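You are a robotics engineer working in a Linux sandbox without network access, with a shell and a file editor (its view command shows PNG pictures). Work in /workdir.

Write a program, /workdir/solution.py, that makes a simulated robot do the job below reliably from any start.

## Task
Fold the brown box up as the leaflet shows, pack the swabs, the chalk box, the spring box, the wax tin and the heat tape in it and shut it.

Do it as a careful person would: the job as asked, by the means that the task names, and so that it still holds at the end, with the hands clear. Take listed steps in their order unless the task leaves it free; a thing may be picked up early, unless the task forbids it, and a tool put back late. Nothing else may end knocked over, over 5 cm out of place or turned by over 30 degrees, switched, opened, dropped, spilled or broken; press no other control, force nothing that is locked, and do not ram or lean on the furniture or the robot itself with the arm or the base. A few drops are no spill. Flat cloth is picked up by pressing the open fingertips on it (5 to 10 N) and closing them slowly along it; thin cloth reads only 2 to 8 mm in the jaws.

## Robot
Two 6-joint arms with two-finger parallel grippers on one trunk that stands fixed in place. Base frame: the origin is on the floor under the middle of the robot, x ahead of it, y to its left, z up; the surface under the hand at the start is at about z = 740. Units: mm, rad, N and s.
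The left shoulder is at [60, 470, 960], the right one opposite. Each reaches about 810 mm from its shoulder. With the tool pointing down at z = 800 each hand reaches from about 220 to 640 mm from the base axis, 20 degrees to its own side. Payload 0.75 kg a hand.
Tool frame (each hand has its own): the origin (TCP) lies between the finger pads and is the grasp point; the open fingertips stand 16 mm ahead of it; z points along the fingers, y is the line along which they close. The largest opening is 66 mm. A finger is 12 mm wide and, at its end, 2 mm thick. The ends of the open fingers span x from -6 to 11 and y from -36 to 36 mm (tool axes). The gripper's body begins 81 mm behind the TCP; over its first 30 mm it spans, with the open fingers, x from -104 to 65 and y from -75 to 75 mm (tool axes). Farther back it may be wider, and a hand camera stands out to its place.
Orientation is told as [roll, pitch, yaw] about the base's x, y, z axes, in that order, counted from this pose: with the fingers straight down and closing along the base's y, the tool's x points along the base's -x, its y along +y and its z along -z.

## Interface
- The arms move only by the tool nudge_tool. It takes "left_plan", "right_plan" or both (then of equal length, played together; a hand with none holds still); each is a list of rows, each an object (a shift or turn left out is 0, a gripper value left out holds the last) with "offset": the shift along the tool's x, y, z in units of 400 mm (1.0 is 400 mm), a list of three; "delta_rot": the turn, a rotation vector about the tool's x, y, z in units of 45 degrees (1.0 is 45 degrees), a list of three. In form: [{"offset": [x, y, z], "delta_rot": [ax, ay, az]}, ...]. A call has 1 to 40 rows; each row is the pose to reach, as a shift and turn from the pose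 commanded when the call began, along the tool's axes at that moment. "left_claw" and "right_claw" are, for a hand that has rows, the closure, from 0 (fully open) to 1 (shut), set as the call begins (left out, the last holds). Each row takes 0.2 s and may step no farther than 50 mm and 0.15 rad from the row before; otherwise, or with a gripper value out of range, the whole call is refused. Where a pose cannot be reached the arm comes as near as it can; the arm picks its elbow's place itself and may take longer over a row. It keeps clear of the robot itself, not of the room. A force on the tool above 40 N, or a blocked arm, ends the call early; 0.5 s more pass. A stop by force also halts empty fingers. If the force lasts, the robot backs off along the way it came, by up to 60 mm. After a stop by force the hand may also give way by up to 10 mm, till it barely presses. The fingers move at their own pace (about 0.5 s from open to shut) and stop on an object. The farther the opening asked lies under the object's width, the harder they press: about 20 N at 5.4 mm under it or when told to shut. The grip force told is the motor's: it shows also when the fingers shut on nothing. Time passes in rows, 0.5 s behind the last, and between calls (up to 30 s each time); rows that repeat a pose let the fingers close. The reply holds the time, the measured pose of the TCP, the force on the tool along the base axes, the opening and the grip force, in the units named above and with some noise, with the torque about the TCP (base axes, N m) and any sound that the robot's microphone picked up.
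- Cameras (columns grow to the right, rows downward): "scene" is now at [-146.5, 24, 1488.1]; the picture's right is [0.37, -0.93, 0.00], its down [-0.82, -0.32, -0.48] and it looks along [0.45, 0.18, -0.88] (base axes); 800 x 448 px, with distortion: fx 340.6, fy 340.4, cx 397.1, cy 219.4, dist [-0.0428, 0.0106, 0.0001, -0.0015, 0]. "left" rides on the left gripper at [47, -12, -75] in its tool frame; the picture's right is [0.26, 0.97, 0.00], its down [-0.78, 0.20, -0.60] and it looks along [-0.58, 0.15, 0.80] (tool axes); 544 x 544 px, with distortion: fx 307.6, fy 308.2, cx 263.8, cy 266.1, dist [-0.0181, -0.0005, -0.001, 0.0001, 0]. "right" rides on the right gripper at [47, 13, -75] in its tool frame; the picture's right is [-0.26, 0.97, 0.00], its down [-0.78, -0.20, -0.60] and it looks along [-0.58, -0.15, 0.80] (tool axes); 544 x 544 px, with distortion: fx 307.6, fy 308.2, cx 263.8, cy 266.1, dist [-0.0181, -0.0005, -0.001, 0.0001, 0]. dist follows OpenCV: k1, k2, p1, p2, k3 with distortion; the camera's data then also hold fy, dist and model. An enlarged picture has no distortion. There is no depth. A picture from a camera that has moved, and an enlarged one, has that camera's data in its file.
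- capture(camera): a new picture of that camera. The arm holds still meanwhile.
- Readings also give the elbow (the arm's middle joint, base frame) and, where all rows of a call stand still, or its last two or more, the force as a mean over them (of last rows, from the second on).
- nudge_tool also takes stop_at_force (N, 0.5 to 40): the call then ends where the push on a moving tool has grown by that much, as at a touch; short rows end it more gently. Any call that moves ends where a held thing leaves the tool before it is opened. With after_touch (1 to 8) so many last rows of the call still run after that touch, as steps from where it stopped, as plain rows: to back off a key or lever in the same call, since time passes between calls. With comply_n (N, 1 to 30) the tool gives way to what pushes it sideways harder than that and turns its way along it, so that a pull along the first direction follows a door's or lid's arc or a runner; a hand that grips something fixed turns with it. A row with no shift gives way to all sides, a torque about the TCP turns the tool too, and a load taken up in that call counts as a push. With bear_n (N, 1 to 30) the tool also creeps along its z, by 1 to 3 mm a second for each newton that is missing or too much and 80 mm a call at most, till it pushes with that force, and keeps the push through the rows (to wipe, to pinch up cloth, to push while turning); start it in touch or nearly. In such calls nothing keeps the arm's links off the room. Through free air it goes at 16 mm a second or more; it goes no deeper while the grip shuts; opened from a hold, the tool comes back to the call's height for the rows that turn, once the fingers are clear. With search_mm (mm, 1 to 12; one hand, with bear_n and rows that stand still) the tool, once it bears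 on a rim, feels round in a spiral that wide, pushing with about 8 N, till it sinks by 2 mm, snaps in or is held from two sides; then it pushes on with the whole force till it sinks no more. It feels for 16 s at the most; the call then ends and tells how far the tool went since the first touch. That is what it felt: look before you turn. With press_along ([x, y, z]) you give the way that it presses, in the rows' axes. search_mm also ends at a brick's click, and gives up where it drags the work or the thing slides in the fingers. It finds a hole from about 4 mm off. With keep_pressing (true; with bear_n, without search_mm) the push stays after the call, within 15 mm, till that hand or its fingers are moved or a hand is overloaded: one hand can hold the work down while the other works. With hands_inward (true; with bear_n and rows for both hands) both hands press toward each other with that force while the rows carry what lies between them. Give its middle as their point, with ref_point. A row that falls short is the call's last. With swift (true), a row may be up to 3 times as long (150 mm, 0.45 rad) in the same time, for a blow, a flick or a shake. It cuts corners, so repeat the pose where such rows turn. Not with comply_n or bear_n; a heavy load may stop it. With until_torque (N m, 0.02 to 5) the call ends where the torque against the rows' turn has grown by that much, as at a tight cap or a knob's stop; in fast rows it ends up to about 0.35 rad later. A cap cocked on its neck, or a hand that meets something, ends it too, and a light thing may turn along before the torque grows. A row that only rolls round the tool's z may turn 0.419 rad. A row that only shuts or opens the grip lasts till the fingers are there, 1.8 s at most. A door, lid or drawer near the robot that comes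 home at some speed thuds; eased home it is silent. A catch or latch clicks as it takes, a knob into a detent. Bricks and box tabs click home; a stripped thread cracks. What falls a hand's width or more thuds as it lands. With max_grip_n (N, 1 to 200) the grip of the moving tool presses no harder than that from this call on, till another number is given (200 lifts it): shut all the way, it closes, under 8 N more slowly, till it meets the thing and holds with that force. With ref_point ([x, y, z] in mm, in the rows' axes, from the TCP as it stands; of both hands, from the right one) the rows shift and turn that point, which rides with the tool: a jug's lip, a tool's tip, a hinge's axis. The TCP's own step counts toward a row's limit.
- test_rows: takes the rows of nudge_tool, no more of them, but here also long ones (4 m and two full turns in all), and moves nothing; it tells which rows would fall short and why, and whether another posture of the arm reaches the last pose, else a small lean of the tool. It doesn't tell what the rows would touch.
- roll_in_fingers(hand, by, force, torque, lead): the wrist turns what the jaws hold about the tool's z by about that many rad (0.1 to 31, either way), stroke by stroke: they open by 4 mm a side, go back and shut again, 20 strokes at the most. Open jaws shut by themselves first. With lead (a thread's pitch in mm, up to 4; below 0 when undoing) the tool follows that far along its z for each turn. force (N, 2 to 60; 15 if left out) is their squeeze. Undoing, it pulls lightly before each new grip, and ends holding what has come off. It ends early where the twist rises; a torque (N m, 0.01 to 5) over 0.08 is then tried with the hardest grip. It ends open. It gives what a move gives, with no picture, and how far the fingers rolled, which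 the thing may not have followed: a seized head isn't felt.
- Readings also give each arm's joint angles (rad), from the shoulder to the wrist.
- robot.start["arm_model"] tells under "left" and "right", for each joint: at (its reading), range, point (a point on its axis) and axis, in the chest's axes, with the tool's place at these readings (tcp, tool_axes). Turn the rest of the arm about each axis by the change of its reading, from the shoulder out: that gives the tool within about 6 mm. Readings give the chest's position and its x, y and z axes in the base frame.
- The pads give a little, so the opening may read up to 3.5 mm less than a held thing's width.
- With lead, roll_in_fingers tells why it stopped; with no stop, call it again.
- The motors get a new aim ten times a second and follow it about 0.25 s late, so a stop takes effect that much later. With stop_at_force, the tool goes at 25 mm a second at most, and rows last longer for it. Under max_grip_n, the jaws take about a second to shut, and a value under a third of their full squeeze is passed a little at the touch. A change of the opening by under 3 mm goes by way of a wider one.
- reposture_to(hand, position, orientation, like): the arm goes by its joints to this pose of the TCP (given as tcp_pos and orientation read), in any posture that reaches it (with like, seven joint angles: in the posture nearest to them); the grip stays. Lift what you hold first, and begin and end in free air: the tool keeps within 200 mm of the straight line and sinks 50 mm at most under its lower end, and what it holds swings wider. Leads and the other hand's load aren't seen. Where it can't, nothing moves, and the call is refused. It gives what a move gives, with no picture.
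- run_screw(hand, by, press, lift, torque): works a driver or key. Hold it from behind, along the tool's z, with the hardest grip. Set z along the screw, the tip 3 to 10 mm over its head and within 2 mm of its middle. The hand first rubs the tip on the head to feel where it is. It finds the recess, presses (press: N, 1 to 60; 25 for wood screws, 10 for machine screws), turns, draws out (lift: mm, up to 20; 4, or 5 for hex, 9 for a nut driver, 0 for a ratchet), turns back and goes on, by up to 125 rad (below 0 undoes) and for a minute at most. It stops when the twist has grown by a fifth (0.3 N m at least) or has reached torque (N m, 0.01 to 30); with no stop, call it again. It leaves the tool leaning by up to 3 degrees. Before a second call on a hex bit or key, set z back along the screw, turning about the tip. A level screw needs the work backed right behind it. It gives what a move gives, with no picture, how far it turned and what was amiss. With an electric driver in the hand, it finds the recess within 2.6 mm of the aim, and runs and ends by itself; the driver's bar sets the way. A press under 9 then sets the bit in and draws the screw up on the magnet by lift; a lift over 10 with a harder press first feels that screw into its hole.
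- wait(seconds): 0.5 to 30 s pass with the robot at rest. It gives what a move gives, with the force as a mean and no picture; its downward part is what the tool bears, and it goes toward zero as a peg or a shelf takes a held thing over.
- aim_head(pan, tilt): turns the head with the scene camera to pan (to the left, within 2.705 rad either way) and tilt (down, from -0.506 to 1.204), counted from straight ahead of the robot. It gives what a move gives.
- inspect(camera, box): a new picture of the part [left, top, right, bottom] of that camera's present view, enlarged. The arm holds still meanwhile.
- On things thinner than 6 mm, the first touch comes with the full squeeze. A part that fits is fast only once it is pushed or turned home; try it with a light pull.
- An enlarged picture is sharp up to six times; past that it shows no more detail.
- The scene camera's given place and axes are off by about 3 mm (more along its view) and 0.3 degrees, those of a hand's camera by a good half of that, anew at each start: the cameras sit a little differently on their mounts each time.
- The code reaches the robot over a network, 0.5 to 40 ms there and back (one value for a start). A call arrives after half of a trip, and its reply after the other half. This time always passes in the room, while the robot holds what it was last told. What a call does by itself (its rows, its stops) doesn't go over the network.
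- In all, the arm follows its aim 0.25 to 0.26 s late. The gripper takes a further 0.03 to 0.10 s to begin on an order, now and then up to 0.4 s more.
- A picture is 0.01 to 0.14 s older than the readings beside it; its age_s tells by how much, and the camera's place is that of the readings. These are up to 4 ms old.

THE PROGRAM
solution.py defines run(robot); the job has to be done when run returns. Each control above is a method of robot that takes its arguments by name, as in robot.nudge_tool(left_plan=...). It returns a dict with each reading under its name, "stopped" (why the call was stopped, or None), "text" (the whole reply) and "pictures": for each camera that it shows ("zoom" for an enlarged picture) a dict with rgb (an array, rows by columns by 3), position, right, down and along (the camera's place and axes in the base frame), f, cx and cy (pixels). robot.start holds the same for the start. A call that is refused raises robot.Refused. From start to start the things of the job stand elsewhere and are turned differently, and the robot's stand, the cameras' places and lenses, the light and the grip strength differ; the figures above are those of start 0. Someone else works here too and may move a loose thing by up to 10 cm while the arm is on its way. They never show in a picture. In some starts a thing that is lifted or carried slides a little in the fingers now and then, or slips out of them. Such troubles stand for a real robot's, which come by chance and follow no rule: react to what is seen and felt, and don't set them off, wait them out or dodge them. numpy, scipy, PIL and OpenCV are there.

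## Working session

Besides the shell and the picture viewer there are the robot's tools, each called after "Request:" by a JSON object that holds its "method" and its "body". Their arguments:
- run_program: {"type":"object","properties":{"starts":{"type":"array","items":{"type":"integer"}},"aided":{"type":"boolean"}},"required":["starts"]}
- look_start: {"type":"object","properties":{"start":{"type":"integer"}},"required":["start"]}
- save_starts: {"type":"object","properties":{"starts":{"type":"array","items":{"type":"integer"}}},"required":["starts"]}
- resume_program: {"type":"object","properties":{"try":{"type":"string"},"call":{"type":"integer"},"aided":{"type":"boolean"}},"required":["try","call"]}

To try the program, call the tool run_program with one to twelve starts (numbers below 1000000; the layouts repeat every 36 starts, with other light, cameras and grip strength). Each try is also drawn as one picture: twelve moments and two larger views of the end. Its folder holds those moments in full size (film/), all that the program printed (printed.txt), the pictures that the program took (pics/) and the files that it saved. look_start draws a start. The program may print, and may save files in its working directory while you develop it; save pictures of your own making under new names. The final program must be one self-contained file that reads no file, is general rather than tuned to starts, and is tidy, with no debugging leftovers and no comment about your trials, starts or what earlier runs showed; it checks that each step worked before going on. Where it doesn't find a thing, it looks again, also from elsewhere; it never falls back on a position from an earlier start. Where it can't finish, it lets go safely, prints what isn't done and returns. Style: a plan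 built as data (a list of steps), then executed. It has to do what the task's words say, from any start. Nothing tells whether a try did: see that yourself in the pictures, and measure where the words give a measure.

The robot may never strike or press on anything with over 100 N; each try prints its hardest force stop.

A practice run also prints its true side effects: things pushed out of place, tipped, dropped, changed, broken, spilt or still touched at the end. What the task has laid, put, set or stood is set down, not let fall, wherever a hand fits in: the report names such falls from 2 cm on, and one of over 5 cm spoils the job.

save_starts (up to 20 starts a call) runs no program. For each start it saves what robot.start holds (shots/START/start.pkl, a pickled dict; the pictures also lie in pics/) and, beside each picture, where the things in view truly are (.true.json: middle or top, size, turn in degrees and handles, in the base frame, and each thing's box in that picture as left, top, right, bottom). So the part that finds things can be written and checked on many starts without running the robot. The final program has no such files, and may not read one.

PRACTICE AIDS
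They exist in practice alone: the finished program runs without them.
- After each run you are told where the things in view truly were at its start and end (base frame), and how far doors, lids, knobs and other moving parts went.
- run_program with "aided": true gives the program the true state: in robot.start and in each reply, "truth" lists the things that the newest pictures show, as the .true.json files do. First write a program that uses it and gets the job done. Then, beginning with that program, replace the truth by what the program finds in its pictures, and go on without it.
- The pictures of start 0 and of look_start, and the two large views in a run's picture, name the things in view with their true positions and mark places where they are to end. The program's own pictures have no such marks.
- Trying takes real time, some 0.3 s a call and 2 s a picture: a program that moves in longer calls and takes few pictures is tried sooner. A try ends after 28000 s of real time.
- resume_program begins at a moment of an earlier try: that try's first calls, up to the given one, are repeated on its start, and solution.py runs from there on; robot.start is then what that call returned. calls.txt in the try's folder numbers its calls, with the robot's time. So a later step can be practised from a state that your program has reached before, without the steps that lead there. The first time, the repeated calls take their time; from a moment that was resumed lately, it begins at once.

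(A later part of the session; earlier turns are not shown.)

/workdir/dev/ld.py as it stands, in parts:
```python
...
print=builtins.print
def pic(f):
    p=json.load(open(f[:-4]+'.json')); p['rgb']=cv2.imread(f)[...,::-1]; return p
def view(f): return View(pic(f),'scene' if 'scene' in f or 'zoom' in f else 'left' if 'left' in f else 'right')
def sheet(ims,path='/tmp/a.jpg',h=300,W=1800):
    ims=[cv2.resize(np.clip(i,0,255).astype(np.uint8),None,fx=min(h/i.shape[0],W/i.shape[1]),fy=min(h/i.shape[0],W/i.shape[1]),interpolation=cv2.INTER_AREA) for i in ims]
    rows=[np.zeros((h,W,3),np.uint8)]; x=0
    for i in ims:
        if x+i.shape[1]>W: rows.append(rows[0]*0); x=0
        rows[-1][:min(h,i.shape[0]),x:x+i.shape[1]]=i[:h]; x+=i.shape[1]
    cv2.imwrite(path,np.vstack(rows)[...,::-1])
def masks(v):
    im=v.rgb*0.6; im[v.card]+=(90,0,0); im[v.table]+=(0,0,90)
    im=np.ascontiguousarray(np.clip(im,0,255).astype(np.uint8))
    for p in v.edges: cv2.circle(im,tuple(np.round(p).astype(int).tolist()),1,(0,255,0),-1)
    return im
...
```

Request:
{"method": "run_program", "body": {"starts": [108,109,110,111,112,113,114,115,116,117,118,119], "aided": false}}

```text
start 108: the program ran to its end; ended at 889 s after 493 calls; force stops 0; side effects: none; picture: runs/091_start108/film.png
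truly, at the start (base frame, mm): brown box middle [372.0, -133.0, 741.0], turned 162.0 degrees; swabs middle [421.0, 138.0, 750.0], turned -171.0 degrees; brown box inside top [372.0, -135.0, 743.0], turned 162.0 degrees; chalk box middle [290.0, 211.0, 749.0], turned 11.0 degrees; spring box middle [567.0, -3.0, 750.0], turned 16.0 degrees; wax tin middle [535.0, 100.0, 750.0], turned 59.0 degrees; heat tape middle [580.0, 225.0, 749.0], turned -55.0 degrees; brown box right side middle [248.0, -92.0, 741.0], turned to 0.0 degrees (shut 90.0, open 0.0); brown box right back ear middle [211.0, -206.0, 741.0], turned to 0.0 degrees (shut 90.0, open 0.0); brown box right front ear middle [287.0, 24.0, 741.0], turned to -0.0 degrees (shut 90.0, open 0.0); brown box inner wall middle [428.0, 33.0, 741.0], turned to 0.0 degrees (shut 90.0, open 0.0); brown box back wall middle [334.0, -248.0, 741.0], turned to 0.0 degrees (shut 90.0, open 0.0); brown box front wall middle [410.0, -18.0, 741.0], turned to -0.0 degrees (shut 90.0, open 0.0); brown box wall top middle [419.0, 7.0, 741.0], turned to -0.0 degrees (shut 90.0, open 0.0); brown box left side middle [496.0, -174.0, 741.0], turned to 0.0 degrees (shut 90.0, open 0.0); brown box right lid wing middle [182.0, -322.0, 741.0], turned to 0.0 degrees (shut 90.0, open 0.0)
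truly, at the end (base frame, mm): brown box middle [386.0, -41.0, 741.0], turned -180.0 degrees; brown box inside top [386.0, -43.0, 743.0], turned -180.0 degrees; cross bar middle [352.0, 605.0, 749.0], turned 1.0 degrees; spacer block middle [525.0, 608.0, 751.0], turned -3.0 degrees; baby sleeve middle [371.0, 673.0, 746.0], turned -91.0 degrees; brown box back wall middle [386.0, -137.0, 766.0], turned to 90.5 degrees (shut 90.0, open 0.0)
truly, parts that move: brown box right side turns from 90 (shut) to 0 (open) degrees: 0 at the start, 0 to 152.2 on the way, 89.8 at the end; brown box right back ear turns from 90 (shut) to 0 (open) degrees: 0 at the start, -43.5 to 154.1 on the way, 89.9 at the end; brown box right front ear turns from 90 (shut) to 0 (open) degrees: -0 at the start, -43 to 155 on the way, 89.6 at the end; brown box inner wall turns from 90 (shut) to 0 (open) degrees: 0 at the start, 0 to 108.9 on the way, 87.6 at the end; brown box back wall turns from 90 (shut) to 0 (open) degrees: 0 at the start, -1.1 to 90.5 on the way, 90.5 at the end; brown box front wall turns from 90 (shut) to 0 (open) degrees: -0 at the start, -1.3 to 90.7 on the way, 89.4 at the end; brown box wall top turns from 90 (shut) to 0 (open) degrees: -0 at the start, -0.3 to 98 on the way, 91.6 at the end; brown box left side turns from 90 (shut) to 0 (open) degrees: 0 at the start, 0 to 150.1 on the way, 89.4 at the end
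Done: the box is folded, packed and shut.

start 109: the program ran to its end; ended at 912 s after 513 calls; force stops 1, the hardest at 40 N; side effects: none; picture: runs/091_start109/film.png
truly, at the start (base frame, mm): brown box middle [411.0, -210.0, 741.0], turned 170.0 degrees; swabs middle [394.0, 64.0, 750.0], turned 95.0 degrees; brown box inside top [411.0, -212.0, 743.0], turned 170.0 degrees; chalk box middle [495.0, 63.0, 749.0], turned -179.0 degrees; spring box middle [440.0, 196.0, 750.0], turned 89.0 degrees; wax tin middle [574.0, 146.0, 750.0], turned -84.0 degrees; heat tape middle [319.0, 127.0, 749.0], turned 47.0 degrees; brown box right side middle [282.0, -188.0, 741.0], turned to 0.0 degrees (shut 90.0, open 0.0); brown box right front ear middle [304.0, -67.0, 741.0], turned to -0.0 degrees (shut 90.0, open 0.0); brown box inner wall middle [442.0, -38.0, 741.0], turned to 0.0 degrees (shut 90.0, open 0.0); brown box front wall middle [432.0, -92.0, 741.0], turned to -0.0 degrees (shut 90.0, open 0.0); brown box wall top middle [437.0, -65.0, 741.0], turned to -0.0 degrees (shut 90.0, open 0.0); brown box right back ear middle [262.0, -306.0, 741.0], turned to 0.0 degrees (shut 90.0, open 0.0); brown box back wall middle [390.0, -329.0, 741.0], turned to -0.0 degrees (shut 90.0, open 0.0); brown box left side middle [540.0, -233.0, 741.0], turned to 0.0 degrees (shut 90.0, open 0.0); brown box left front ear middle [561.0, -113.0, 741.0], turned to -0.0 degrees (shut 90.0, open 0.0)
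truly, at the end (base frame, mm): brown box middle [383.0, -37.0, 741.0], turned -179.0 degrees; brown box inside top [383.0, -39.0, 743.0], turned -179.0 degrees; cross bar middle [402.0, 555.0, 749.0], turned 1.0 degrees; baby sleeve middle [421.0, 623.0, 746.0], turned -91.0 degrees; spacer block middle [575.0, 558.0, 751.0], turned -3.0 degrees; brown box back wall middle [385.0, -133.0, 766.0], turned to 90.3 degrees (shut 90.0, open 0.0)
truly, parts that move: brown box right side turns from 90 (shut) to 0 (open) degrees: 0 at the start, 0 to 153.6 on the way, 89.8 at the end; brown box right front ear turns from 90 (shut) to 0 (open) degrees: -0 at the start, -47.8 to 154.4 on the way, 89.6 at the end; brown box inner wall turns from 90 (shut) to 0 (open) degrees: 0 at the start, 0 to 109.1 on the way, 87.4 at the end; brown box front wall turns from 90 (shut) to 0 (open) degrees: -0 at the start, -2.7 to 90.6 on the way, 89.4 at the end; brown box wall top turns from 90 (shut) to 0 (open) degrees: -0 at the start, -0.2 to 98 on the way, 91.7 at the end; brown box right back ear turns from 90 (shut) to 0 (open) degrees: 0 at the start, -48.2 to 155 on the way, 89.9 at the end; brown box back wall turns from 90 (shut) to 0 (open) degrees: -0 at the start, -0.8 to 90.3 on the way, 90.3 at the end; brown box left side turns from 90 (shut) to 0 (open) degrees: 0 at the start, 0 to 149.6 on the way, 89.4 at the end
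Could not fold up the near side: a move ended early: stopped in row 9 (right hand): the force on the tool passed its limit at 40 N (the readings are from after the stop); the commanded pose is now the measured one.
Done: the box is folded, packed and shut.

start 110: the program ran to its end; ended at 298 s after 199 calls; force stops 0; side effects: none; picture: runs/091_start110/film.png
truly, at the start (base frame, mm): brown box middle [438.0, -260.0, 741.0], turned -175.0 degrees; swabs middle [284.0, 151.0, 750.0], turned 89.0 degrees; brown box inside top [438.0, -262.0, 743.0], turned -175.0 degrees; chalk box middle [489.0, 22.0, 749.0], turned 142.0 degrees; spring box middle [616.0, -49.0, 750.0], turned 164.0 degrees; wax tin middle [305.0, 2.0, 750.0], turned -72.0 degrees; heat tape middle [393.0, 1.0, 749.0], turned 23.0 degrees; brown box right side middle [308.0, -271.0, 741.0], turned to 0.0 degrees (shut 90.0, open 0.0); brown box right front ear middle [297.0, -149.0, 741.0], turned to -0.0 degrees (shut 90.0, open 0.0); brown box front wall middle [427.0, -140.0, 741.0], turned to -0.0 degrees (shut 90.0, open 0.0); brown box wall top middle [425.0, -112.0, 741.0], turned to -0.0 degrees (shut 90.0, open 0.0); brown box inner wall middle [422.0, -86.0, 741.0], turned to 0.0 degrees (shut 90.0, open 0.0); brown box right back ear middle [318.0, -391.0, 741.0], turned to 0.0 degrees (shut 90.0, open 0.0); brown box back wall middle [448.0, -380.0, 741.0], turned to -0.0 degrees (shut 90.0, open 0.0); brown box left side middle [568.0, -248.0, 741.0], turned to 0.0 degrees (shut 90.0, open 0.0); brown box left front ear middle [557.0, -126.0, 741.0], turned to -0.0 degrees (shut 90.0, open 0.0)
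truly, at the end (base frame, mm): brown box middle [438.0, -260.0, 741.0], turned -175.0 degrees; swabs middle [284.0, 151.0, 750.0], turned 89.0 degrees; brown box inside top [438.0, -262.0, 743.0], turned -175.0 degrees; chalk box middle [489.0, 22.0, 749.0], turned 142.0 degrees; spring box middle [616.0, -49.0, 750.0], turned 164.0 degrees; wax tin middle [305.0, 2.0, 750.0], turned -72.0 degrees; heat tape middle [393.0, 1.0, 749.0], turned 23.0 degrees; cross bar middle [352.0, 505.0, 749.0], turned 1.0 degrees; brown box right lid wing middle [339.0, -509.0, 741.0], turned to 0.0 degrees (shut 90.0, open 0.0); brown box lid middle [459.0, -495.0, 741.0], turned to 0.0 degrees (shut 90.0, open 0.0); baby sleeve middle [371.0, 573.0, 746.0], turned -91.0 degrees; brown box right back ear middle [318.0, -391.0, 741.0], turned to 0.0 degrees (shut 90.0, open 0.0); brown box back wall middle [448.0, -380.0, 741.0], turned to -0.0 degrees (shut 90.0, open 0.0); spacer block middle [525.0, 508.0, 751.0], turned -3.0 degrees; brown box lid flap middle [468.0, -606.0, 741.0], turned to 0.0 degrees (shut 90.0, open 0.0); brown box left lid wing middle [579.0, -488.0, 741.0], turned to 0.0 degrees (shut 90.0, open 0.0)
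truly, parts that move: brown box right side turns from 90 (shut) to 0 (open) degrees: 0 at the start, 0 to 0 on the way, 0 at the end; brown box right front ear turns from 90 (shut) to 0 (open) degrees: -0 at the start, -0 to -0 on the way, -0 at the end; brown box front wall turns from 90 (shut) to 0 (open) degrees: -0 at the start, -0 to -0 on the way, -0 at the end; brown box wall top turns from 90 (shut) to 0 (open) degrees: -0 at the start, -0 to -0 on the way, -0 at the end; brown box inner wall turns from 90 (shut) to 0 (open) degrees: 0 at the start, 0 to 0 on the way, 0 at the end; brown box right back ear turns from 90 (shut) to 0 (open) degrees: 0 at the start, 0 to 0 on the way, 0 at the end; brown box back wall turns from 90 (shut) to 0 (open) degrees: -0 at the start, -0 to -0 on the way, -0 at the end; brown box left side turns from 90 (shut) to 0 (open) degrees: 0 at the start, 0 to 0 on the way, 0 at the end
Could not find the flat box and calibrate the arms on it: the pictures from the right hand do not fit the flat box.
Could not find the flat box and calibrate the arms on it: the pictures from the right hand do not fit the flat box.
Could not find the flat box and calibrate the arms on it: the pictures from the right hand do not fit the flat box.
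Could not find the flat box and calibrate the arms on it: the pictures from the right hand do not fit the flat box.
Not done: find the flat box and calibrate the arms on it; make room for folding; slide the flat box into reach; fold up the far side; fold up the near side; square the near side; fold in the near back ear; fold in the near front ear; square the far side; fold in the far back ear; fold in the far front ear; fold up the front wall; roll it over; press its tabs into the slots; fold up the back wall; fold in the far wing; fold in the near wing; fold in the flap; crease the flap; let go of the front wall; pack the swabs; pack the chalk box; pack the spring box; pack the wax tin; pack the heat tape; swing the lid over with its wings inside; press the lid shut; take the hands away.

start 111: the program ran to its end; ended at 866 s after 485 calls; force stops 0; side effects: none; picture: runs/091_start111/film.png
truly, at the start (base frame, mm): brown box middle [448.0, -107.0, 741.0], turned 146.0 degrees; swabs middle [502.0, 284.0, 750.0], turned 86.0 degrees; brown box inside top [447.0, -108.0, 743.0], turned 146.0 degrees; chalk box middle [270.0, 243.0, 749.0], turned -83.0 degrees; spring box middle [357.0, 202.0, 750.0], turned 147.0 degrees; wax tin middle [466.0, 149.0, 750.0], turned -44.0 degrees; heat tape middle [602.0, 136.0, 749.0], turned 83.0 degrees; brown box right side middle [340.0, -33.0, 741.0], turned to 0.0 degrees (shut 90.0, open 0.0); brown box right back ear middle [272.0, -132.0, 741.0], turned to 0.0 degrees (shut 90.0, open 0.0); brown box right front ear middle [410.0, 68.0, 741.0], turned to -0.0 degrees (shut 90.0, open 0.0); brown box back wall middle [380.0, -206.0, 741.0], turned to -0.0 degrees (shut 90.0, open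 0.0); cross bar middle [352.0, 655.0, 749.0], turned 1.0 degrees; spacer block middle [525.0, 658.0, 751.0], turned -3.0 degrees; brown box right lid wing middle [213.0, -236.0, 741.0], turned to 0.0 degrees (shut 90.0, open 0.0); brown box front wall middle [516.0, -7.0, 741.0], turned to -0.0 degrees (shut 90.0, open 0.0); brown box wall top middle [532.0, 15.0, 741.0], turned to -0.0 degrees (shut 90.0, open 0.0)
truly, at the end (base frame, mm): brown box middle [386.0, -30.0, 741.0], turned 179.0 degrees; brown box inside top [386.0, -31.0, 743.0], turned 179.0 degrees; cross bar middle [352.0, 655.0, 749.0], turned 1.0 degrees; spacer block middle [525.0, 658.0, 751.0], turned -3.0 degrees; baby sleeve middle [371.0, 723.0, 746.0], turned -91.0 degrees
truly, parts that move: brown box right side turns from 90 (shut) to 0 (open) degrees: 0 at the start, 0 to 155.9 on the way, 89.7 at the end; brown box right back ear turns from 90 (shut) to 0 (open) degrees: 0 at the start, -57.7 to 154.4 on the way, 89.9 at the end; brown box right front ear turns from 90 (shut) to 0 (open) degrees: -0 at the start, -57.3 to 153.8 on the way, 89.6 at the end; brown box back wall turns from 90 (shut) to 0 (open) degrees: -0 at the start, -1.2 to 26.8 on the way, 26.5 at the end; brown box right lid wing turns from 90 (shut) to 0 (open) degrees: 0 at the start, 0 to 108 on the way, 87.8 at the end; brown box front wall turns from 90 (shut) to 0 (open) degrees: -0 at the start, -2.5 to 90.5 on the way, 89.4 at the end; brown box wall top turns from 90 (shut) to 0 (open) degrees: -0 at the start, -0.2 to 97.9 on the way, 88 at the end; brown box left lid wing turns from 90 (shut) to 0 (open) degrees: 0 at the start, 0 to 148.5 on the way, 87.8 at the end
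Done: the box is folded, packed and shut.

start 112: the program ran to its end; ended at 950 s after 535 calls; force stops 1, the hardest at 40 N; side effects: none; picture: runs/091_start112/film.png
truly, at the start (base frame, mm): brown box middle [424.0, -106.0, 741.0], turned 162.0 degrees; swabs middle [457.0, 245.0, 750.0], turned 59.0 degrees; brown box inside top [423.0, -108.0, 743.0], turned 162.0 degrees; chalk box middle [617.0, 123.0, 749.0], turned -96.0 degrees; spring box middle [348.0, 215.0, 750.0], turned -102.0 degrees; wax tin middle [503.0, 141.0, 750.0], turned 86.0 degrees; heat tape middle [318.0, 137.0, 749.0], turned 179.0 degrees; brown box right side middle [299.0, -66.0, 741.0], turned to 0.0 degrees (shut 90.0, open 0.0); brown box right front ear middle [338.0, 51.0, 741.0], turned to -0.0 degrees (shut 90.0, open 0.0); brown box right back ear middle [262.0, -180.0, 741.0], turned to 0.0 degrees (shut 90.0, open 0.0); brown box front wall middle [461.0, 9.0, 741.0], turned to -0.0 degrees (shut 90.0, open 0.0); brown box back wall middle [386.0, -221.0, 741.0], turned to -0.0 degrees (shut 90.0, open 0.0); brown box wall top middle [470.0, 35.0, 741.0], turned to -0.0 degrees (shut 90.0, open 0.0); brown box inner wall middle [478.0, 60.0, 741.0], turned to 0.0 degrees (shut 90.0, open 0.0); brown box left side middle [548.0, -147.0, 741.0], turned to 0.0 degrees (shut 90.0, open 0.0); brown box right lid wing middle [234.0, -296.0, 741.0], turned to 0.0 degrees (shut 90.0, open 0.0)
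truly, at the end (base frame, mm): brown box inside top [374.0, -32.0, 743.0], turned 179.0 degrees; cross bar middle [402.0, 655.0, 749.0], turned 1.0 degrees; baby sleeve middle [421.0, 723.0, 746.0], turned -91.0 degrees; spacer block middle [575.0, 658.0, 751.0], turned -3.0 degrees
truly, parts that move: brown box right side turns from 90 (shut) to 0 (open) degrees: 0 at the start, 0 to 150.7 on the way, 89.4 at the end; brown box right front ear turns from 90 (shut) to 0 (open) degrees: -0 at the start, -37.5 to 155.1 on the way, 89.6 at the end; brown box right back ear turns from 90 (shut) to 0 (open) degrees: 0 at the start, -38 to 155 on the way, 89.9 at the end; brown box front wall turns from 90 (shut) to 0 (open) degrees: -0 at the start, -1.7 to 90.7 on the way, 89.4 at the end; brown box back wall turns from 90 (shut) to 0 (open) degrees: -0 at the start, -1.4 to 30.6 on the way, 30.4 at the end; brown box wall top turns from 90 (shut) to 0 (open) degrees: -0 at the start, -0.2 to 98 on the way, 89.3 at the end; brown box inner wall turns from 90 (shut) to 0 (open) degrees: 0 at the start, 0 to 108.5 on the way, 89.9 at the end; brown box left side turns from 90 (shut) to 0 (open) degrees: 0 at the start, 0 to 150.4 on the way, 89.5 at the end
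Could not fold up the far side: a move ended early: stopped in row 2 (right hand): the force on the tool passed its limit at 40 N (the readings are from after the stop); the commanded pose is now the measured one.
Could not fold up the far side: the far side is not between the jaws.
Could not fold up the far side: the far side is not between the jaws.
Done: the box is folded, packed and shut.

start 113: the program ran to its end; ended at 903 s after 508 calls; force stops 0; side effects: none; picture: runs/091_start113/film.png
truly, at the start (base frame, mm): brown box middle [476.0, -180.0, 741.0], turned 164.0 degrees; swabs middle [436.0, 130.0, 750.0], turned -91.0 degrees; brown box inside top [475.0, -182.0, 743.0], turned 164.0 degrees; chalk box middle [488.0, 311.0, 749.0], turned -1.0 degrees; spring box middle [576.0, 243.0, 750.0], turned 15.0 degrees; wax tin middle [341.0, 58.0, 750.0], turned 22.0 degrees; heat tape middle [360.0, 177.0, 749.0], turned -153.0 degrees; brown box right side middle [350.0, -145.0, 741.0], turned to 0.0 degrees (shut 90.0, open 0.0); brown box right front ear middle [383.0, -27.0, 741.0], turned to -0.0 degrees (shut 90.0, open 0.0); brown box right back ear middle [317.0, -260.0, 741.0], turned to 0.0 degrees (shut 90.0, open 0.0); brown box front wall middle [509.0, -64.0, 741.0], turned to -0.0 degrees (shut 90.0, open 0.0); brown box wall top middle [516.0, -38.0, 741.0], turned to -0.0 degrees (shut 90.0, open 0.0); brown box inner wall middle [523.0, -12.0, 741.0], turned to 0.0 degrees (shut 90.0, open 0.0); brown box back wall middle [443.0, -296.0, 741.0], turned to -0.0 degrees (shut 90.0, open 0.0); brown box right lid wing middle [294.0, -378.0, 741.0], turned to 0.0 degrees (shut 90.0, open 0.0); brown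 box left side middle [601.0, -216.0, 741.0], turned to 0.0 degrees (shut 90.0, open 0.0)
truly, at the end (base frame, mm): brown box middle [391.0, -27.0, 741.0], turned -180.0 degrees; brown box inside top [391.0, -29.0, 743.0], turned -180.0 degrees; cross bar middle [402.0, 655.0, 749.0], turned 1.0 degrees; baby sleeve middle [421.0, 723.0, 746.0], turned -91.0 degrees; spacer block middle [575.0, 658.0, 751.0], turned -3.0 degrees
truly, parts that move: brown box right side turns from 90 (shut) to 0 (open) degrees: 0 at the start, 0 to 152.1 on the way, 89.5 at the end; brown box right front ear turns from 90 (shut) to 0 (open) degrees: -0 at the start, -43.8 to 154.1 on the way, 89.6 at the end; brown box right back ear turns from 90 (shut) to 0 (open) degrees: 0 at the start, -44.3 to 156.3 on the way, 90.5 at the end; brown box front wall turns from 90 (shut) to 0 (open) degrees: -0 at the start, -2.8 to 90.6 on the way, 89.4 at the end; brown box wall top turns from 90 (shut) to 0 (open) degrees: -0 at the start, -0.3 to 97.9 on the way, 93 at the end; brown box inner wall turns from 90 (shut) to 0 (open) degrees: 0 at the start, 0 to 109.6 on the way, 86.1 at the end; brown box back wall turns from 90 (shut) to 0 (open) degrees: -0 at the start, -0.8 to 29.3 on the way, 29 at the end; brown box right lid wing turns from 90 (shut) to 0 (open) degrees: 0 at the start, 0 to 107.7 on the way, 87.8 at the end
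Done: the box is folded, packed and shut.

start 114: the program ran to its end; ended at 907 s after 510 calls; force stops 0; side effects: none; picture: runs/091_start114/film.png
truly, at the start (base frame, mm): brown box middle [511.0, -368.0, 741.0], turned 179.0 degrees; swabs middle [546.0, 244.0, 750.0], turned 72.0 degrees; brown box inside top [511.0, -370.0, 743.0], turned 179.0 degrees; chalk box middle [525.0, 72.0, 749.0], turned -112.0 degrees; spring box middle [344.0, 145.0, 750.0], turned -102.0 degrees; wax tin middle [317.0, 16.0, 750.0], turned 88.0 degrees; heat tape middle [425.0, 78.0, 749.0], turned -98.0 degrees; brown box right front ear middle [382.0, -245.0, 741.0], turned to -0.0 degrees (shut 90.0, open 0.0); brown box wall top middle [513.0, -220.0, 741.0], turned to -0.0 degrees (shut 90.0, open 0.0); brown box inner wall middle [513.0, -193.0, 741.0], turned to 0.0 degrees (shut 90.0, open 0.0); brown box front wall middle [513.0, -248.0, 741.0], turned to -0.0 degrees (shut 90.0, open 0.0); brown box right side middle [380.0, -367.0, 741.0], turned to 0.0 degrees (shut 90.0, open 0.0); brown box left front ear middle [643.0, -247.0, 741.0], turned to -0.0 degrees (shut 90.0, open 0.0); brown box left side middle [642.0, -370.0, 741.0], turned to 0.0 degrees (shut 90.0, open 0.0); brown box right back ear middle [379.0, -487.0, 741.0], turned to 0.0 degrees (shut 90.0, open 0.0); brown box back wall middle [510.0, -489.0, 741.0], turned to -0.0 degrees (shut 90.0, open 0.0)
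truly, at the end (base frame, mm): brown box middle [387.0, -27.0, 741.0], turned -180.0 degrees; brown box inside top [387.0, -29.0, 743.0], turned -180.0 degrees; cross bar middle [402.0, 555.0, 749.0], turned 1.0 degrees; baby sleeve middle [421.0, 623.0, 746.0], turned -91.0 degrees; spacer block middle [575.0, 558.0, 751.0], turned -3.0 degrees
truly, parts that move: brown box right front ear turns from 90 (shut) to 0 (open) degrees: -0 at the start, -38.8 to 155.3 on the way, 89.6 at the end; brown box wall top turns from 90 (shut) to 0 (open) degrees: -0 at the start, -0.3 to 97.8 on the way, 91.2 at the end; brown box inner wall turns from 90 (shut) to 0 (open) degrees: 0 at the start, 0 to 106.8 on the way, 88 at the end; brown box front wall turns from 90 (shut) to 0 (open) degrees: -0 at the start, -3.7 to 90.6 on the way, 89.4 at the end; brown box right side turns from 90 (shut) to 0 (open) degrees: 0 at the start, 0 to 151.1 on the way, 89.7 at the end; brown box left front ear turns from 90 (shut) to 0 (open) degrees: -0 at the start, -34 to 150.2 on the way, 89.6 at the end; brown box left side turns from 90 (shut) to 0 (open) degrees: 0 at the start, 0 to 150.2 on the way, 89.4 at the end; brown box right back ear turns from 90 (shut) to 0 (open) degrees: 0 at the start, -39.3 to 154 on the way, 89.9 at the end
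Done: the box is folded, packed and shut.

start 115: the program ran to its end; ended at 948 s after 519 calls; force stops 0; side effects: none; picture: runs/091_start115/film.png
truly, at the start (base frame, mm): brown box middle [537.0, -268.0, 741.0], turned -180.0 degrees; swabs middle [292.0, 11.0, 750.0], turned 46.0 degrees; brown box inside top [537.0, -269.0, 743.0], turned -180.0 degrees; chalk box middle [405.0, -65.0, 749.0], turned 37.0 degrees; spring box middle [298.0, -229.0, 750.0], turned -38.0 degrees; wax tin middle [423.0, 89.0, 750.0], turned 114.0 degrees; heat tape middle [364.0, 200.0, 749.0], turned -49.0 degrees; brown box right side middle [406.0, -268.0, 741.0], turned to 0.0 degrees (shut 90.0, open 0.0); brown box right front ear middle [406.0, -146.0, 741.0], turned to -0.0 degrees (shut 90.0, open 0.0); brown box right back ear middle [407.0, -388.0, 741.0], turned to 0.0 degrees (shut 90.0, open 0.0); brown box front wall middle [537.0, -147.0, 741.0], turned to -0.0 degrees (shut 90.0, open 0.0); brown box back wall middle [537.0, -388.0, 741.0], turned to -0.0 degrees (shut 90.0, open 0.0); brown box wall top middle [536.0, -119.0, 741.0], turned to -0.0 degrees (shut 90.0, open 0.0); brown box right lid wing middle [417.0, -507.0, 741.0], turned to 0.0 degrees (shut 90.0, open 0.0); brown box inner wall middle [536.0, -92.0, 741.0], turned to 0.0 degrees (shut 90.0, open 0.0); brown box lid middle [538.0, -504.0, 741.0], turned to 0.0 degrees (shut 90.0, open 0.0)
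truly, at the end (base frame, mm): brown box middle [379.0, -28.0, 741.0], turned -178.0 degrees; brown box inside top [379.0, -29.0, 743.0], turned -178.0 degrees; cross bar middle [352.0, 505.0, 749.0], turned 1.0 degrees; baby sleeve middle [371.0, 573.0, 746.0], turned -91.0 degrees; spacer block middle [525.0, 508.0, 751.0], turned -3.0 degrees
truly, parts that move: brown box right side turns from 90 (shut) to 0 (open) degrees: 0 at the start, 0 to 148.5 on the way, 89.4 at the end; brown box right front ear turns from 90 (shut) to 0 (open) degrees: -0 at the start, -29.1 to 153.9 on the way, 89.6 at the end; brown box right back ear turns from 90 (shut) to 0 (open) degrees: 0 at the start, -29.6 to 155.4 on the way, 90.4 at the end; brown box front wall turns from 90 (shut) to 0 (open) degrees: -0 at the start, -2.3 to 90.6 on the way, 89.4 at the end; brown box back wall turns from 90 (shut) to 0 (open) degrees: -0 at the start, -1.8 to 27.3 on the way, 26.9 at the end; brown box wall top turns from 90 (shut) to 0 (open) degrees: -0 at the start, -0.2 to 98 on the way, 88.9 at the end; brown box right lid wing turns from 90 (shut) to 0 (open) degrees: 0 at the start, 0 to 108.1 on the way, 87.8 at the end; brown box inner wall turns from 90 (shut) to 0 (open) degrees: 0 at the start, 0 to 109 on the way, 90.3 at the end
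Done: the box is folded, packed and shut.

start 116: the program ran to its end; ended at 920 s after 514 calls; force stops 0; side effects: none; picture: runs/091_start116/film.png
truly, at the start (base frame, mm): brown box middle [422.0, -317.0, 741.0], turned 176.0 degrees; swabs middle [343.0, -36.0, 750.0], turned -30.0 degrees; brown box inside top [422.0, -319.0, 743.0], turned 176.0 degrees; chalk box middle [309.0, 163.0, 749.0], turned -45.0 degrees; spring box middle [551.0, -2.0, 750.0], turned 159.0 degrees; wax tin middle [405.0, 63.0, 750.0], turned -137.0 degrees; heat tape middle [603.0, -103.0, 749.0], turned 129.0 degrees; brown box right front ear middle [300.0, -187.0, 741.0], turned to -0.0 degrees (shut 90.0, open 0.0); brown box right side middle [292.0, -309.0, 741.0], turned to 0.0 degrees (shut 90.0, open 0.0); brown box front wall middle [430.0, -196.0, 741.0], turned to -0.0 degrees (shut 90.0, open 0.0); brown box inner wall middle [433.0, -142.0, 741.0], turned to 0.0 degrees (shut 90.0, open 0.0); brown box wall top middle [432.0, -169.0, 741.0], turned to -0.0 degrees (shut 90.0, open 0.0); brown box right back ear middle [285.0, -429.0, 741.0], turned to 0.0 degrees (shut 90.0, open 0.0); brown box back wall middle [415.0, -438.0, 741.0], turned to -0.0 degrees (shut 90.0, open 0.0); brown box left front ear middle [560.0, -203.0, 741.0], turned to -0.0 degrees (shut 90.0, open 0.0); brown box left side middle [553.0, -325.0, 741.0], turned to 0.0 degrees (shut 90.0, open 0.0)
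truly, at the end (base frame, mm): brown box middle [383.0, -33.0, 741.0], turned -179.0 degrees; brown box inside top [383.0, -35.0, 743.0], turned -179.0 degrees; cross bar middle [352.0, 505.0, 749.0], turned 1.0 degrees; baby sleeve middle [371.0, 573.0, 746.0], turned -91.0 degrees; spacer block middle [525.0, 508.0, 751.0], turned -3.0 degrees; box leaflet middle [704.0, -464.0, 873.0], turned -85.0 degrees
truly, parts that move: brown box right front ear turns from 90 (shut) to 0 (open) degrees: -0 at the start, -44.3 to 155.2 on the way, 89.6 at the end; brown box right side turns from 90 (shut) to 0 (open) degrees: 0 at the start, 0 to 152.6 on the way, 89.7 at the end; brown box front wall turns from 90 (shut) to 0 (open) degrees: -0 at the start, -1.8 to 90.6 on the way, 89.4 at the end; brown box inner wall turns from 90 (shut) to 0 (open) degrees: 0 at the start, 0 to 109.4 on the way, 89.1 at the end; brown box wall top turns from 90 (shut) to 0 (open) degrees: -0 at the start, -0.2 to 97.9 on the way, 90 at the end; brown box right back ear turns from 90 (shut) to 0 (open) degrees: 0 at the start, -44.8 to 153.1 on the way, 89.7 at the end; brown box back wall turns from 90 (shut) to 0 (open) degrees: -0 at the start, -1.4 to 30.4 on the way, 30.4 at the end; brown box left front ear turns from 90 (shut) to 0 (open) degrees: -0 at the start, -35.9 to 151.4 on the way, 89.6 at the end
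Done: the box is folded, packed and shut.

start 117: the program ran to its end; ended at 896 s after 503 calls; force stops 0; side effects: none; picture: runs/091_start117/film.png
truly, at the start (base frame, mm): brown box middle [380.0, -268.0, 741.0], turned 156.0 degrees; swabs middle [442.0, 50.0, 750.0], turned -43.0 degrees; brown box inside top [379.0, -270.0, 743.0], turned 156.0 degrees; chalk box middle [307.0, 12.0, 749.0], turned -157.0 degrees; spring box middle [336.0, 114.0, 750.0], turned 171.0 degrees; wax tin middle [516.0, -37.0, 750.0], turned -173.0 degrees; heat tape middle [458.0, 189.0, 749.0], turned -35.0 degrees; brown box back wall middle [331.0, -379.0, 741.0], turned to -0.0 degrees (shut 90.0, open 0.0); brown box front wall middle [429.0, -158.0, 741.0], turned to -0.0 degrees (shut 90.0, open 0.0); brown box right side middle [260.0, -216.0, 741.0], turned to 0.0 degrees (shut 90.0, open 0.0); brown box left side middle [499.0, -321.0, 741.0], turned to 0.0 degrees (shut 90.0, open 0.0); brown box wall top middle [440.0, -133.0, 741.0], turned to -0.0 degrees (shut 90.0, open 0.0); brown box right back ear middle [212.0, -326.0, 741.0], turned to 0.0 degrees (shut 90.0, open 0.0); brown box left back ear middle [450.0, -431.0, 741.0], turned to 0.0 degrees (shut 90.0, open 0.0); brown box right front ear middle [310.0, -104.0, 741.0], turned to -0.0 degrees (shut 90.0, open 0.0); brown box inner wall middle [450.0, -108.0, 741.0], turned to 0.0 degrees (shut 90.0, open 0.0)
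truly, at the end (base frame, mm): brown box middle [387.0, -31.0, 741.0], turned 180.0 degrees; brown box inside top [387.0, -32.0, 743.0], turned 180.0 degrees; cross bar middle [352.0, 505.0, 749.0], turned 1.0 degrees; baby sleeve middle [371.0, 573.0, 746.0], turned -91.0 degrees; spacer block middle [525.0, 508.0, 751.0], turned -3.0 degrees; box leaflet middle [704.0, -299.0, 873.0], turned -94.0 degrees
truly, parts that move: brown box back wall turns from 90 (shut) to 0 (open) degrees: -0 at the start, -1.1 to 31 on the way, 31 at the end; brown box front wall turns from 90 (shut) to 0 (open) degrees: -0 at the start, -2.4 to 90.6 on the way, 89.4 at the end; brown box right side turns from 90 (shut) to 0 (open) degrees: 0 at the start, 0 to 150.1 on the way, 89.4 at the end; brown box left side turns from 90 (shut) to 0 (open) degrees: 0 at the start, 0 to 150.5 on the way, 89.4 at the end; brown box wall top turns from 90 (shut) to 0 (open) degrees: -0 at the start, -0.2 to 98 on the way, 90.7 at the end; brown box right back ear turns from 90 (shut) to 0 (open) degrees: 0 at the start, -35.5 to 153.9 on the way, 89.9 at the end; brown box left back ear turns from 90 (shut) to 0 (open) degrees: 0 at the start, -35.6 to 152.8 on the way, 90.1 at the end; brown box right front ear turns from 90 (shut) to 0 (open) degrees: -0 at the start, -35 to 154.8 on the way, 89.6 at the end
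Done: the box is folded, packed and shut.

start 118: the program ran to its end; ended at 859 s after 472 calls; force stops 0; side effects: none; picture: runs/091_start118/film.png
truly, at the start (base frame, mm): brown box middle [392.0, -155.0, 741.0], turned 154.0 degrees; swabs middle [303.0, 113.0, 750.0], turned 82.0 degrees; brown box inside top [391.0, -157.0, 743.0], turned 154.0 degrees; chalk box middle [502.0, 268.0, 749.0], turned -59.0 degrees; spring box middle [607.0, 93.0, 750.0], turned 20.0 degrees; wax tin middle [324.0, 290.0, 750.0], turned 26.0 degrees; heat tape middle [444.0, 150.0, 749.0], turned -72.0 degrees; brown box right side middle [274.0, -97.0, 741.0], turned to 0.0 degrees (shut 90.0, open 0.0); brown box right front ear middle [329.0, 12.0, 741.0], turned to -0.0 degrees (shut 90.0, open 0.0); brown box front wall middle [445.0, -47.0, 741.0], turned to -0.0 degrees (shut 90.0, open 0.0); brown box wall top middle [457.0, -22.0, 741.0], turned to -0.0 degrees (shut 90.0, open 0.0); brown box right back ear middle [221.0, -205.0, 741.0], turned to 0.0 degrees (shut 90.0, open 0.0); brown box inner wall middle [469.0, 2.0, 741.0], turned to 0.0 degrees (shut 90.0, open 0.0); brown box back wall middle [338.0, -263.0, 741.0], turned to -0.0 degrees (shut 90.0, open 0.0); brown box left side middle [509.0, -213.0, 741.0], turned to 0.0 degrees (shut 90.0, open 0.0); brown box left front ear middle [563.0, -103.0, 741.0], turned to -0.0 degrees (shut 90.0, open 0.0)
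truly, at the end (base frame, mm): brown box middle [382.0, -29.0, 741.0], turned 178.0 degrees; brown box inside top [382.0, -31.0, 743.0], turned 178.0 degrees; cross bar middle [352.0, 705.0, 749.0], turned 1.0 degrees; spacer block middle [525.0, 708.0, 751.0], turned -3.0 degrees; baby sleeve middle [371.0, 773.0, 746.0], turned -91.0 degrees
truly, parts that move: brown box right side turns from 90 (shut) to 0 (open) degrees: 0 at the start, 0 to 151.6 on the way, 89.5 at the end; brown box right front ear turns from 90 (shut) to 0 (open) degrees: -0 at the start, -40.5 to 154.2 on the way, 89.6 at the end; brown box front wall turns from 90 (shut) to 0 (open) degrees: -0 at the start, -2.2 to 90.6 on the way, 89.4 at the end; brown box wall top turns from 90 (shut) to 0 (open) degrees: -0 at the start, -0.2 to 98.1 on the way, 90.3 at the end; brown box right back ear turns from 90 (shut) to 0 (open) degrees: 0 at the start, -41 to 154.8 on the way, 89.9 at the end; brown box inner wall turns from 90 (shut) to 0 (open) degrees: 0 at the start, 0 to 109.2 on the way, 88.8 at the end; brown box back wall turns from 90 (shut) to 0 (open) degrees: -0 at the start, -1.3 to 24.1 on the way, 24 at the end; brown box left side turns from 90 (shut) to 0 (open) degrees: 0 at the start, 0 to 150.5 on the way, 89.4 at the end
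Done: the box is folded, packed and shut.

start 119: the program ran to its end; ended at 878 s after 479 calls; force stops 0; side effects: none; picture: runs/091_start119/film.png
truly, at the start (base frame, mm): brown box middle [444.0, -95.0, 741.0], turned -165.0 degrees; swabs middle [378.0, 301.0, 750.0], turned -83.0 degrees; brown box inside top [444.0, -96.0, 743.0], turned -165.0 degrees; chalk box middle [659.0, 253.0, 749.0], turned 72.0 degrees; spring box middle [495.0, 238.0, 750.0], turned -179.0 degrees; wax tin middle [432.0, 168.0, 750.0], turned -118.0 degrees; heat tape middle [327.0, 157.0, 749.0], turned 78.0 degrees; brown box right front ear middle [287.0, -9.0, 741.0], turned to -0.0 degrees (shut 90.0, open 0.0); brown box right side middle [318.0, -128.0, 741.0], turned to 0.0 degrees (shut 90.0, open 0.0); brown box front wall middle [413.0, 22.0, 741.0], turned to -0.0 degrees (shut 90.0, open 0.0); brown box inner wall middle [399.0, 75.0, 741.0], turned to 0.0 degrees (shut 90.0, open 0.0); brown box wall top middle [406.0, 49.0, 741.0], turned to -0.0 degrees (shut 90.0, open 0.0); brown box right back ear middle [348.0, -244.0, 741.0], turned to 0.0 degrees (shut 90.0, open 0.0); brown box left front ear middle [539.0, 57.0, 741.0], turned to -0.0 degrees (shut 90.0, open 0.0); brown box back wall middle [475.0, -211.0, 741.0], turned to -0.0 degrees (shut 90.0, open 0.0); brown box left side middle [570.0, -61.0, 741.0], turned to 0.0 degrees (shut 90.0, open 0.0)
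truly, at the end (base frame, mm): brown box middle [385.0, -25.0, 741.0], turned 179.0 degrees; brown box inside top [385.0, -26.0, 743.0], turned 179.0 degrees; cross bar middle [402.0, 705.0, 749.0], turned 1.0 degrees; spacer block middle [575.0, 708.0, 751.0], turned -3.0 degrees; baby sleeve middle [421.0, 773.0, 746.0], turned -91.0 degrees
truly, parts that move: brown box right front ear turns from 90 (shut) to 0 (open) degrees: -0 at the start, -35.8 to 154.4 on the way, 89.6 at the end; brown box right side turns from 90 (shut) to 0 (open) degrees: 0 at the start, 0 to 150.3 on the way, 89.3 at the end; brown box front wall turns from 90 (shut) to 0 (open) degrees: -0 at the start, -3.2 to 90.6 on the way, 89.4 at the end; brown box inner wall turns from 90 (shut) to 0 (open) degrees: 0 at the start, 0 to 108.1 on the way, 89 at the end; brown box wall top turns from 90 (shut) to 0 (open) degrees: -0 at the start, -0.2 to 97.9 on the way, 90.1 at the end; brown box right back ear turns from 90 (shut) to 0 (open) degrees: 0 at the start, -36.3 to 155.5 on the way, 90.1 at the end; brown box left front ear turns from 90 (shut) to 0 (open) degrees: -0 at the start, -32.3 to 151.4 on the way, 89.6 at the end; brown box back wall turns from 90 (shut) to 0 (open) degrees: -0 at the start, -0.9 to 27.5 on the way, 27.1 at the end
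Done: the box is folded, packed and shut.
```

```bash
cd /workdir && ls runs/091_start110 runs/091_start110/film && ls runs/091_start110/pics | head -40 && ls runs/091_start108/pics | tail -6; cat dev/ld.py | head -40
```

```text
runs/091_start110:
calls.txt
film
film.png
pics
printed.txt
solution.py

runs/091_start110/film:
00_0s.png
01_13s.png
02_39s.png
03_59s.png
04_80s.png
05_98s.png
06_122s.png
07_154s.png
08_184s.png
09_222s.png
10_268s.png
11_298s.png
000_left.json
000_left.png
000_right.json
000_right.png
000_scene.json
000_scene.png
007_scene.json
007_scene.png
008_zoom.json
008_zoom.png
009_zoom.json
009_zoom.png
013_left.json
013_left.png
016_left.json
016_left.png
020_left.json
020_left.png
024_left.json
024_left.png
027_left.json
027_left.png
031_left.json
031_left.png
036_right.json
036_right.png
040_right.json
040_right.png
043_right.json
043_right.png
047_right.json
047_right.png
051_right.json
051_right.png
054_right.json
054_right.png
065_zoom.json
065_zoom.png
067_scene.json
067_scene.png
526_left.json
526_left.png
544_zoom.json
544_zoom.png
545_left.json
545_left.png
"""from ld import * : the solution's names plus picture loaders"""
import sys,os,json,glob,pickle
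os.makedirs('/tmp/dry',exist_ok=True)
_src=''.join(open(f).read() for f in sorted(glob.glob('/workdir/src/s*.py')))+open('/workdir/dev/hooks.py').read()
DRY=True
exec(compile(_src,'/tmp/dry/sol.py','exec'),globals()); open('/tmp/dry/sol.py','w').write(_src)
print=builtins.print
def pic(f):
    p=json.load(open(f[:-4]+'.json')); p['rgb']=cv2.imread(f)[...,::-1]; return p
def view(f): return View(pic(f),'scene' if 'scene' in f or 'zoom' in f else 'left' if 'left' in f else 'right')
def sheet(ims,path='/tmp/a.jpg',h=300,W=1800):
    ims=[cv2.resize(np.clip(i,0,255).astype(np.uint8),None,fx=min(h/i.shape[0],W/i.shape[1]),fy=min(h/i.shape[0],W/i.shape[1]),interpolation=cv2.INTER_AREA) for i in ims]
    rows=[np.zeros((h,W,3),np.uint8)]; x=0
    for i in ims:
        if x+i.shape[1]>W: rows.append(rows[0]*0); x=0
        rows[-1][:min(h,i.shape[0]),x:x+i.shape[1]]=i[:h]; x+=i.shape[1]
    cv2.imwrite(path,np.vstack(rows)[...,::-1])
def masks(v):
    im=v.rgb*0.6; im[v.card]+=(90,0,0); im[v.table]+=(0,0,90)
    im=np.ascontiguousarray(np.clip(im,0,255).astype(np.uint8))
    for p in v.edges: cv2.circle(im,tuple(np.round(p).astype(int).tolist()),1,(0,255,0),-1)
    return im
def rec(f):
    r=pickle.load(open(f,'rb')); V=[]
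    for d in r['views']:
        g=d['given']; v=View(dict(position=g[0],right=g[1][:,0],down=g[1][:,1],along=g[1][:,2],f=d['f'],cx=d['c'][0],cy=d['c'][1],rgb=unblur(cv2.imdecode(d['jpg'],1),max(.8,d['f']/900))),d['camera'])
        v.place,v.axes=d['place'],d['axes']; V.append(v)
    r['views']=V; r['before']=Box(**r['before']); r['after']=Box(**r['after']); return r
def unblur(im,s): im=im.astype(np.float32); return np.clip(2*im-cv2.GaussianBlur(im,(0,0),s),0,255)
```

View /workdir/runs/091_start111/film.png

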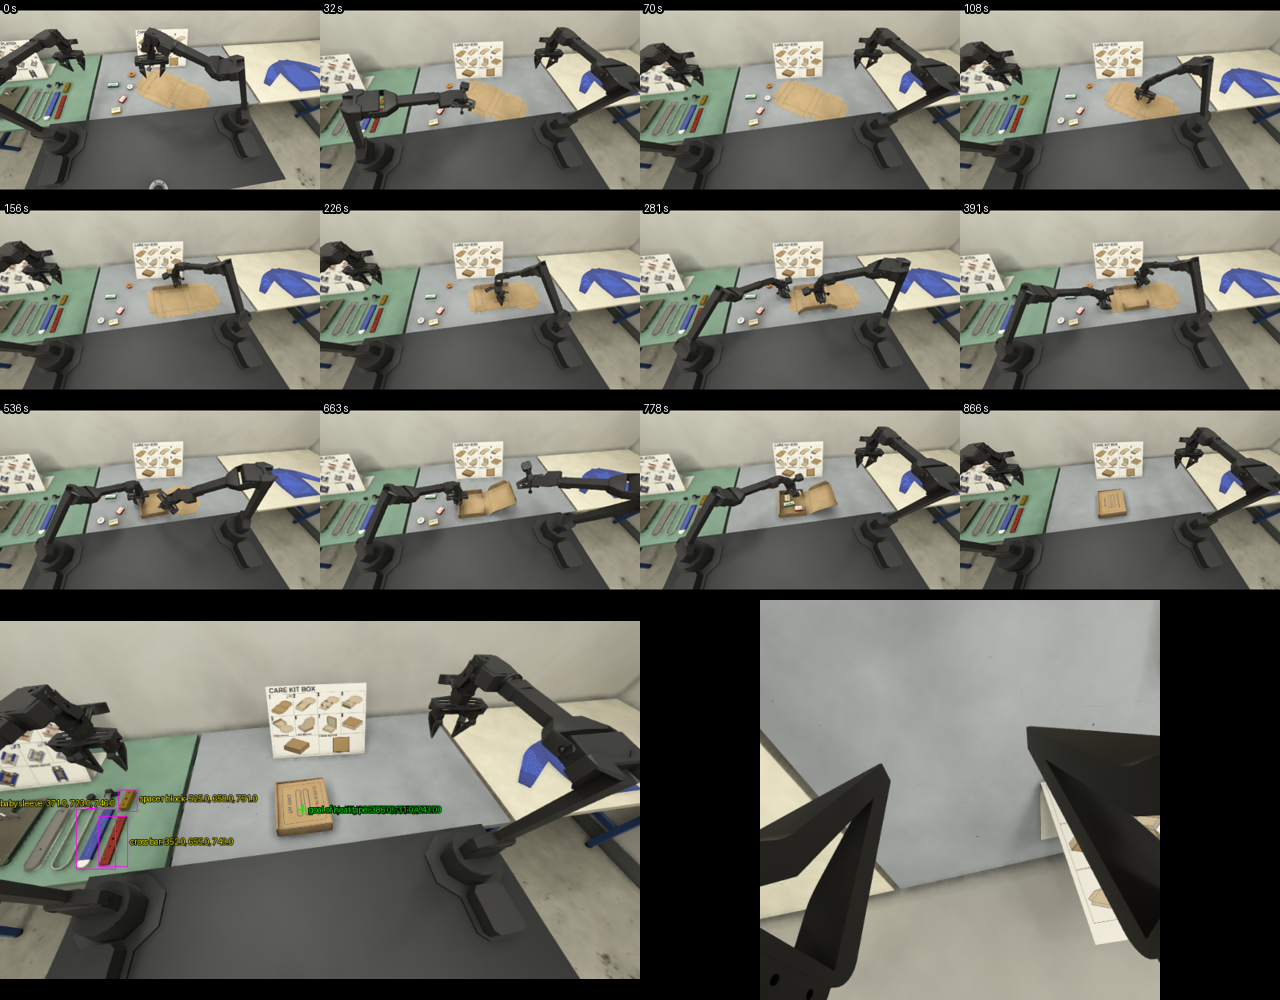

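```bash
cd /workdir/dev && cat > t20.py <<'E'
from ld import *
fs=sorted(glob.glob('/workdir/runs/091_start110/pics/0[0-5]*_right.png'))[1:7]
ims=[]
for f in fs: ims.append(pic(f)['rgb'])
for f in fs:
    v=view(f); ims.append(masks(v)); print(f[-14:],v.level)
fs=sorted(glob.glob('/workdir/runs/091_start110/pics/0[0-5]*_left.png'))[1:7]
for f in fs: ims.append(pic(f)['rgb'])
for f in fs:
    v=view(f); ims.append(masks(v)); print(f[-14:],v.level)
sheet(ims)
E
python t20.py
```

```text
/036_right.png 0.21
/040_right.png 0.14
/043_right.png 0.14
/047_right.png 0.28
/051_right.png 0.14
/054_right.png 0.14
s/013_left.png 0.2122345
s/016_left.png 0.2179743
s/020_left.png 0.21559393
s/024_left.png 0.21471024
s/027_left.png 0.21584618
s/031_left.png 0.22138417
```

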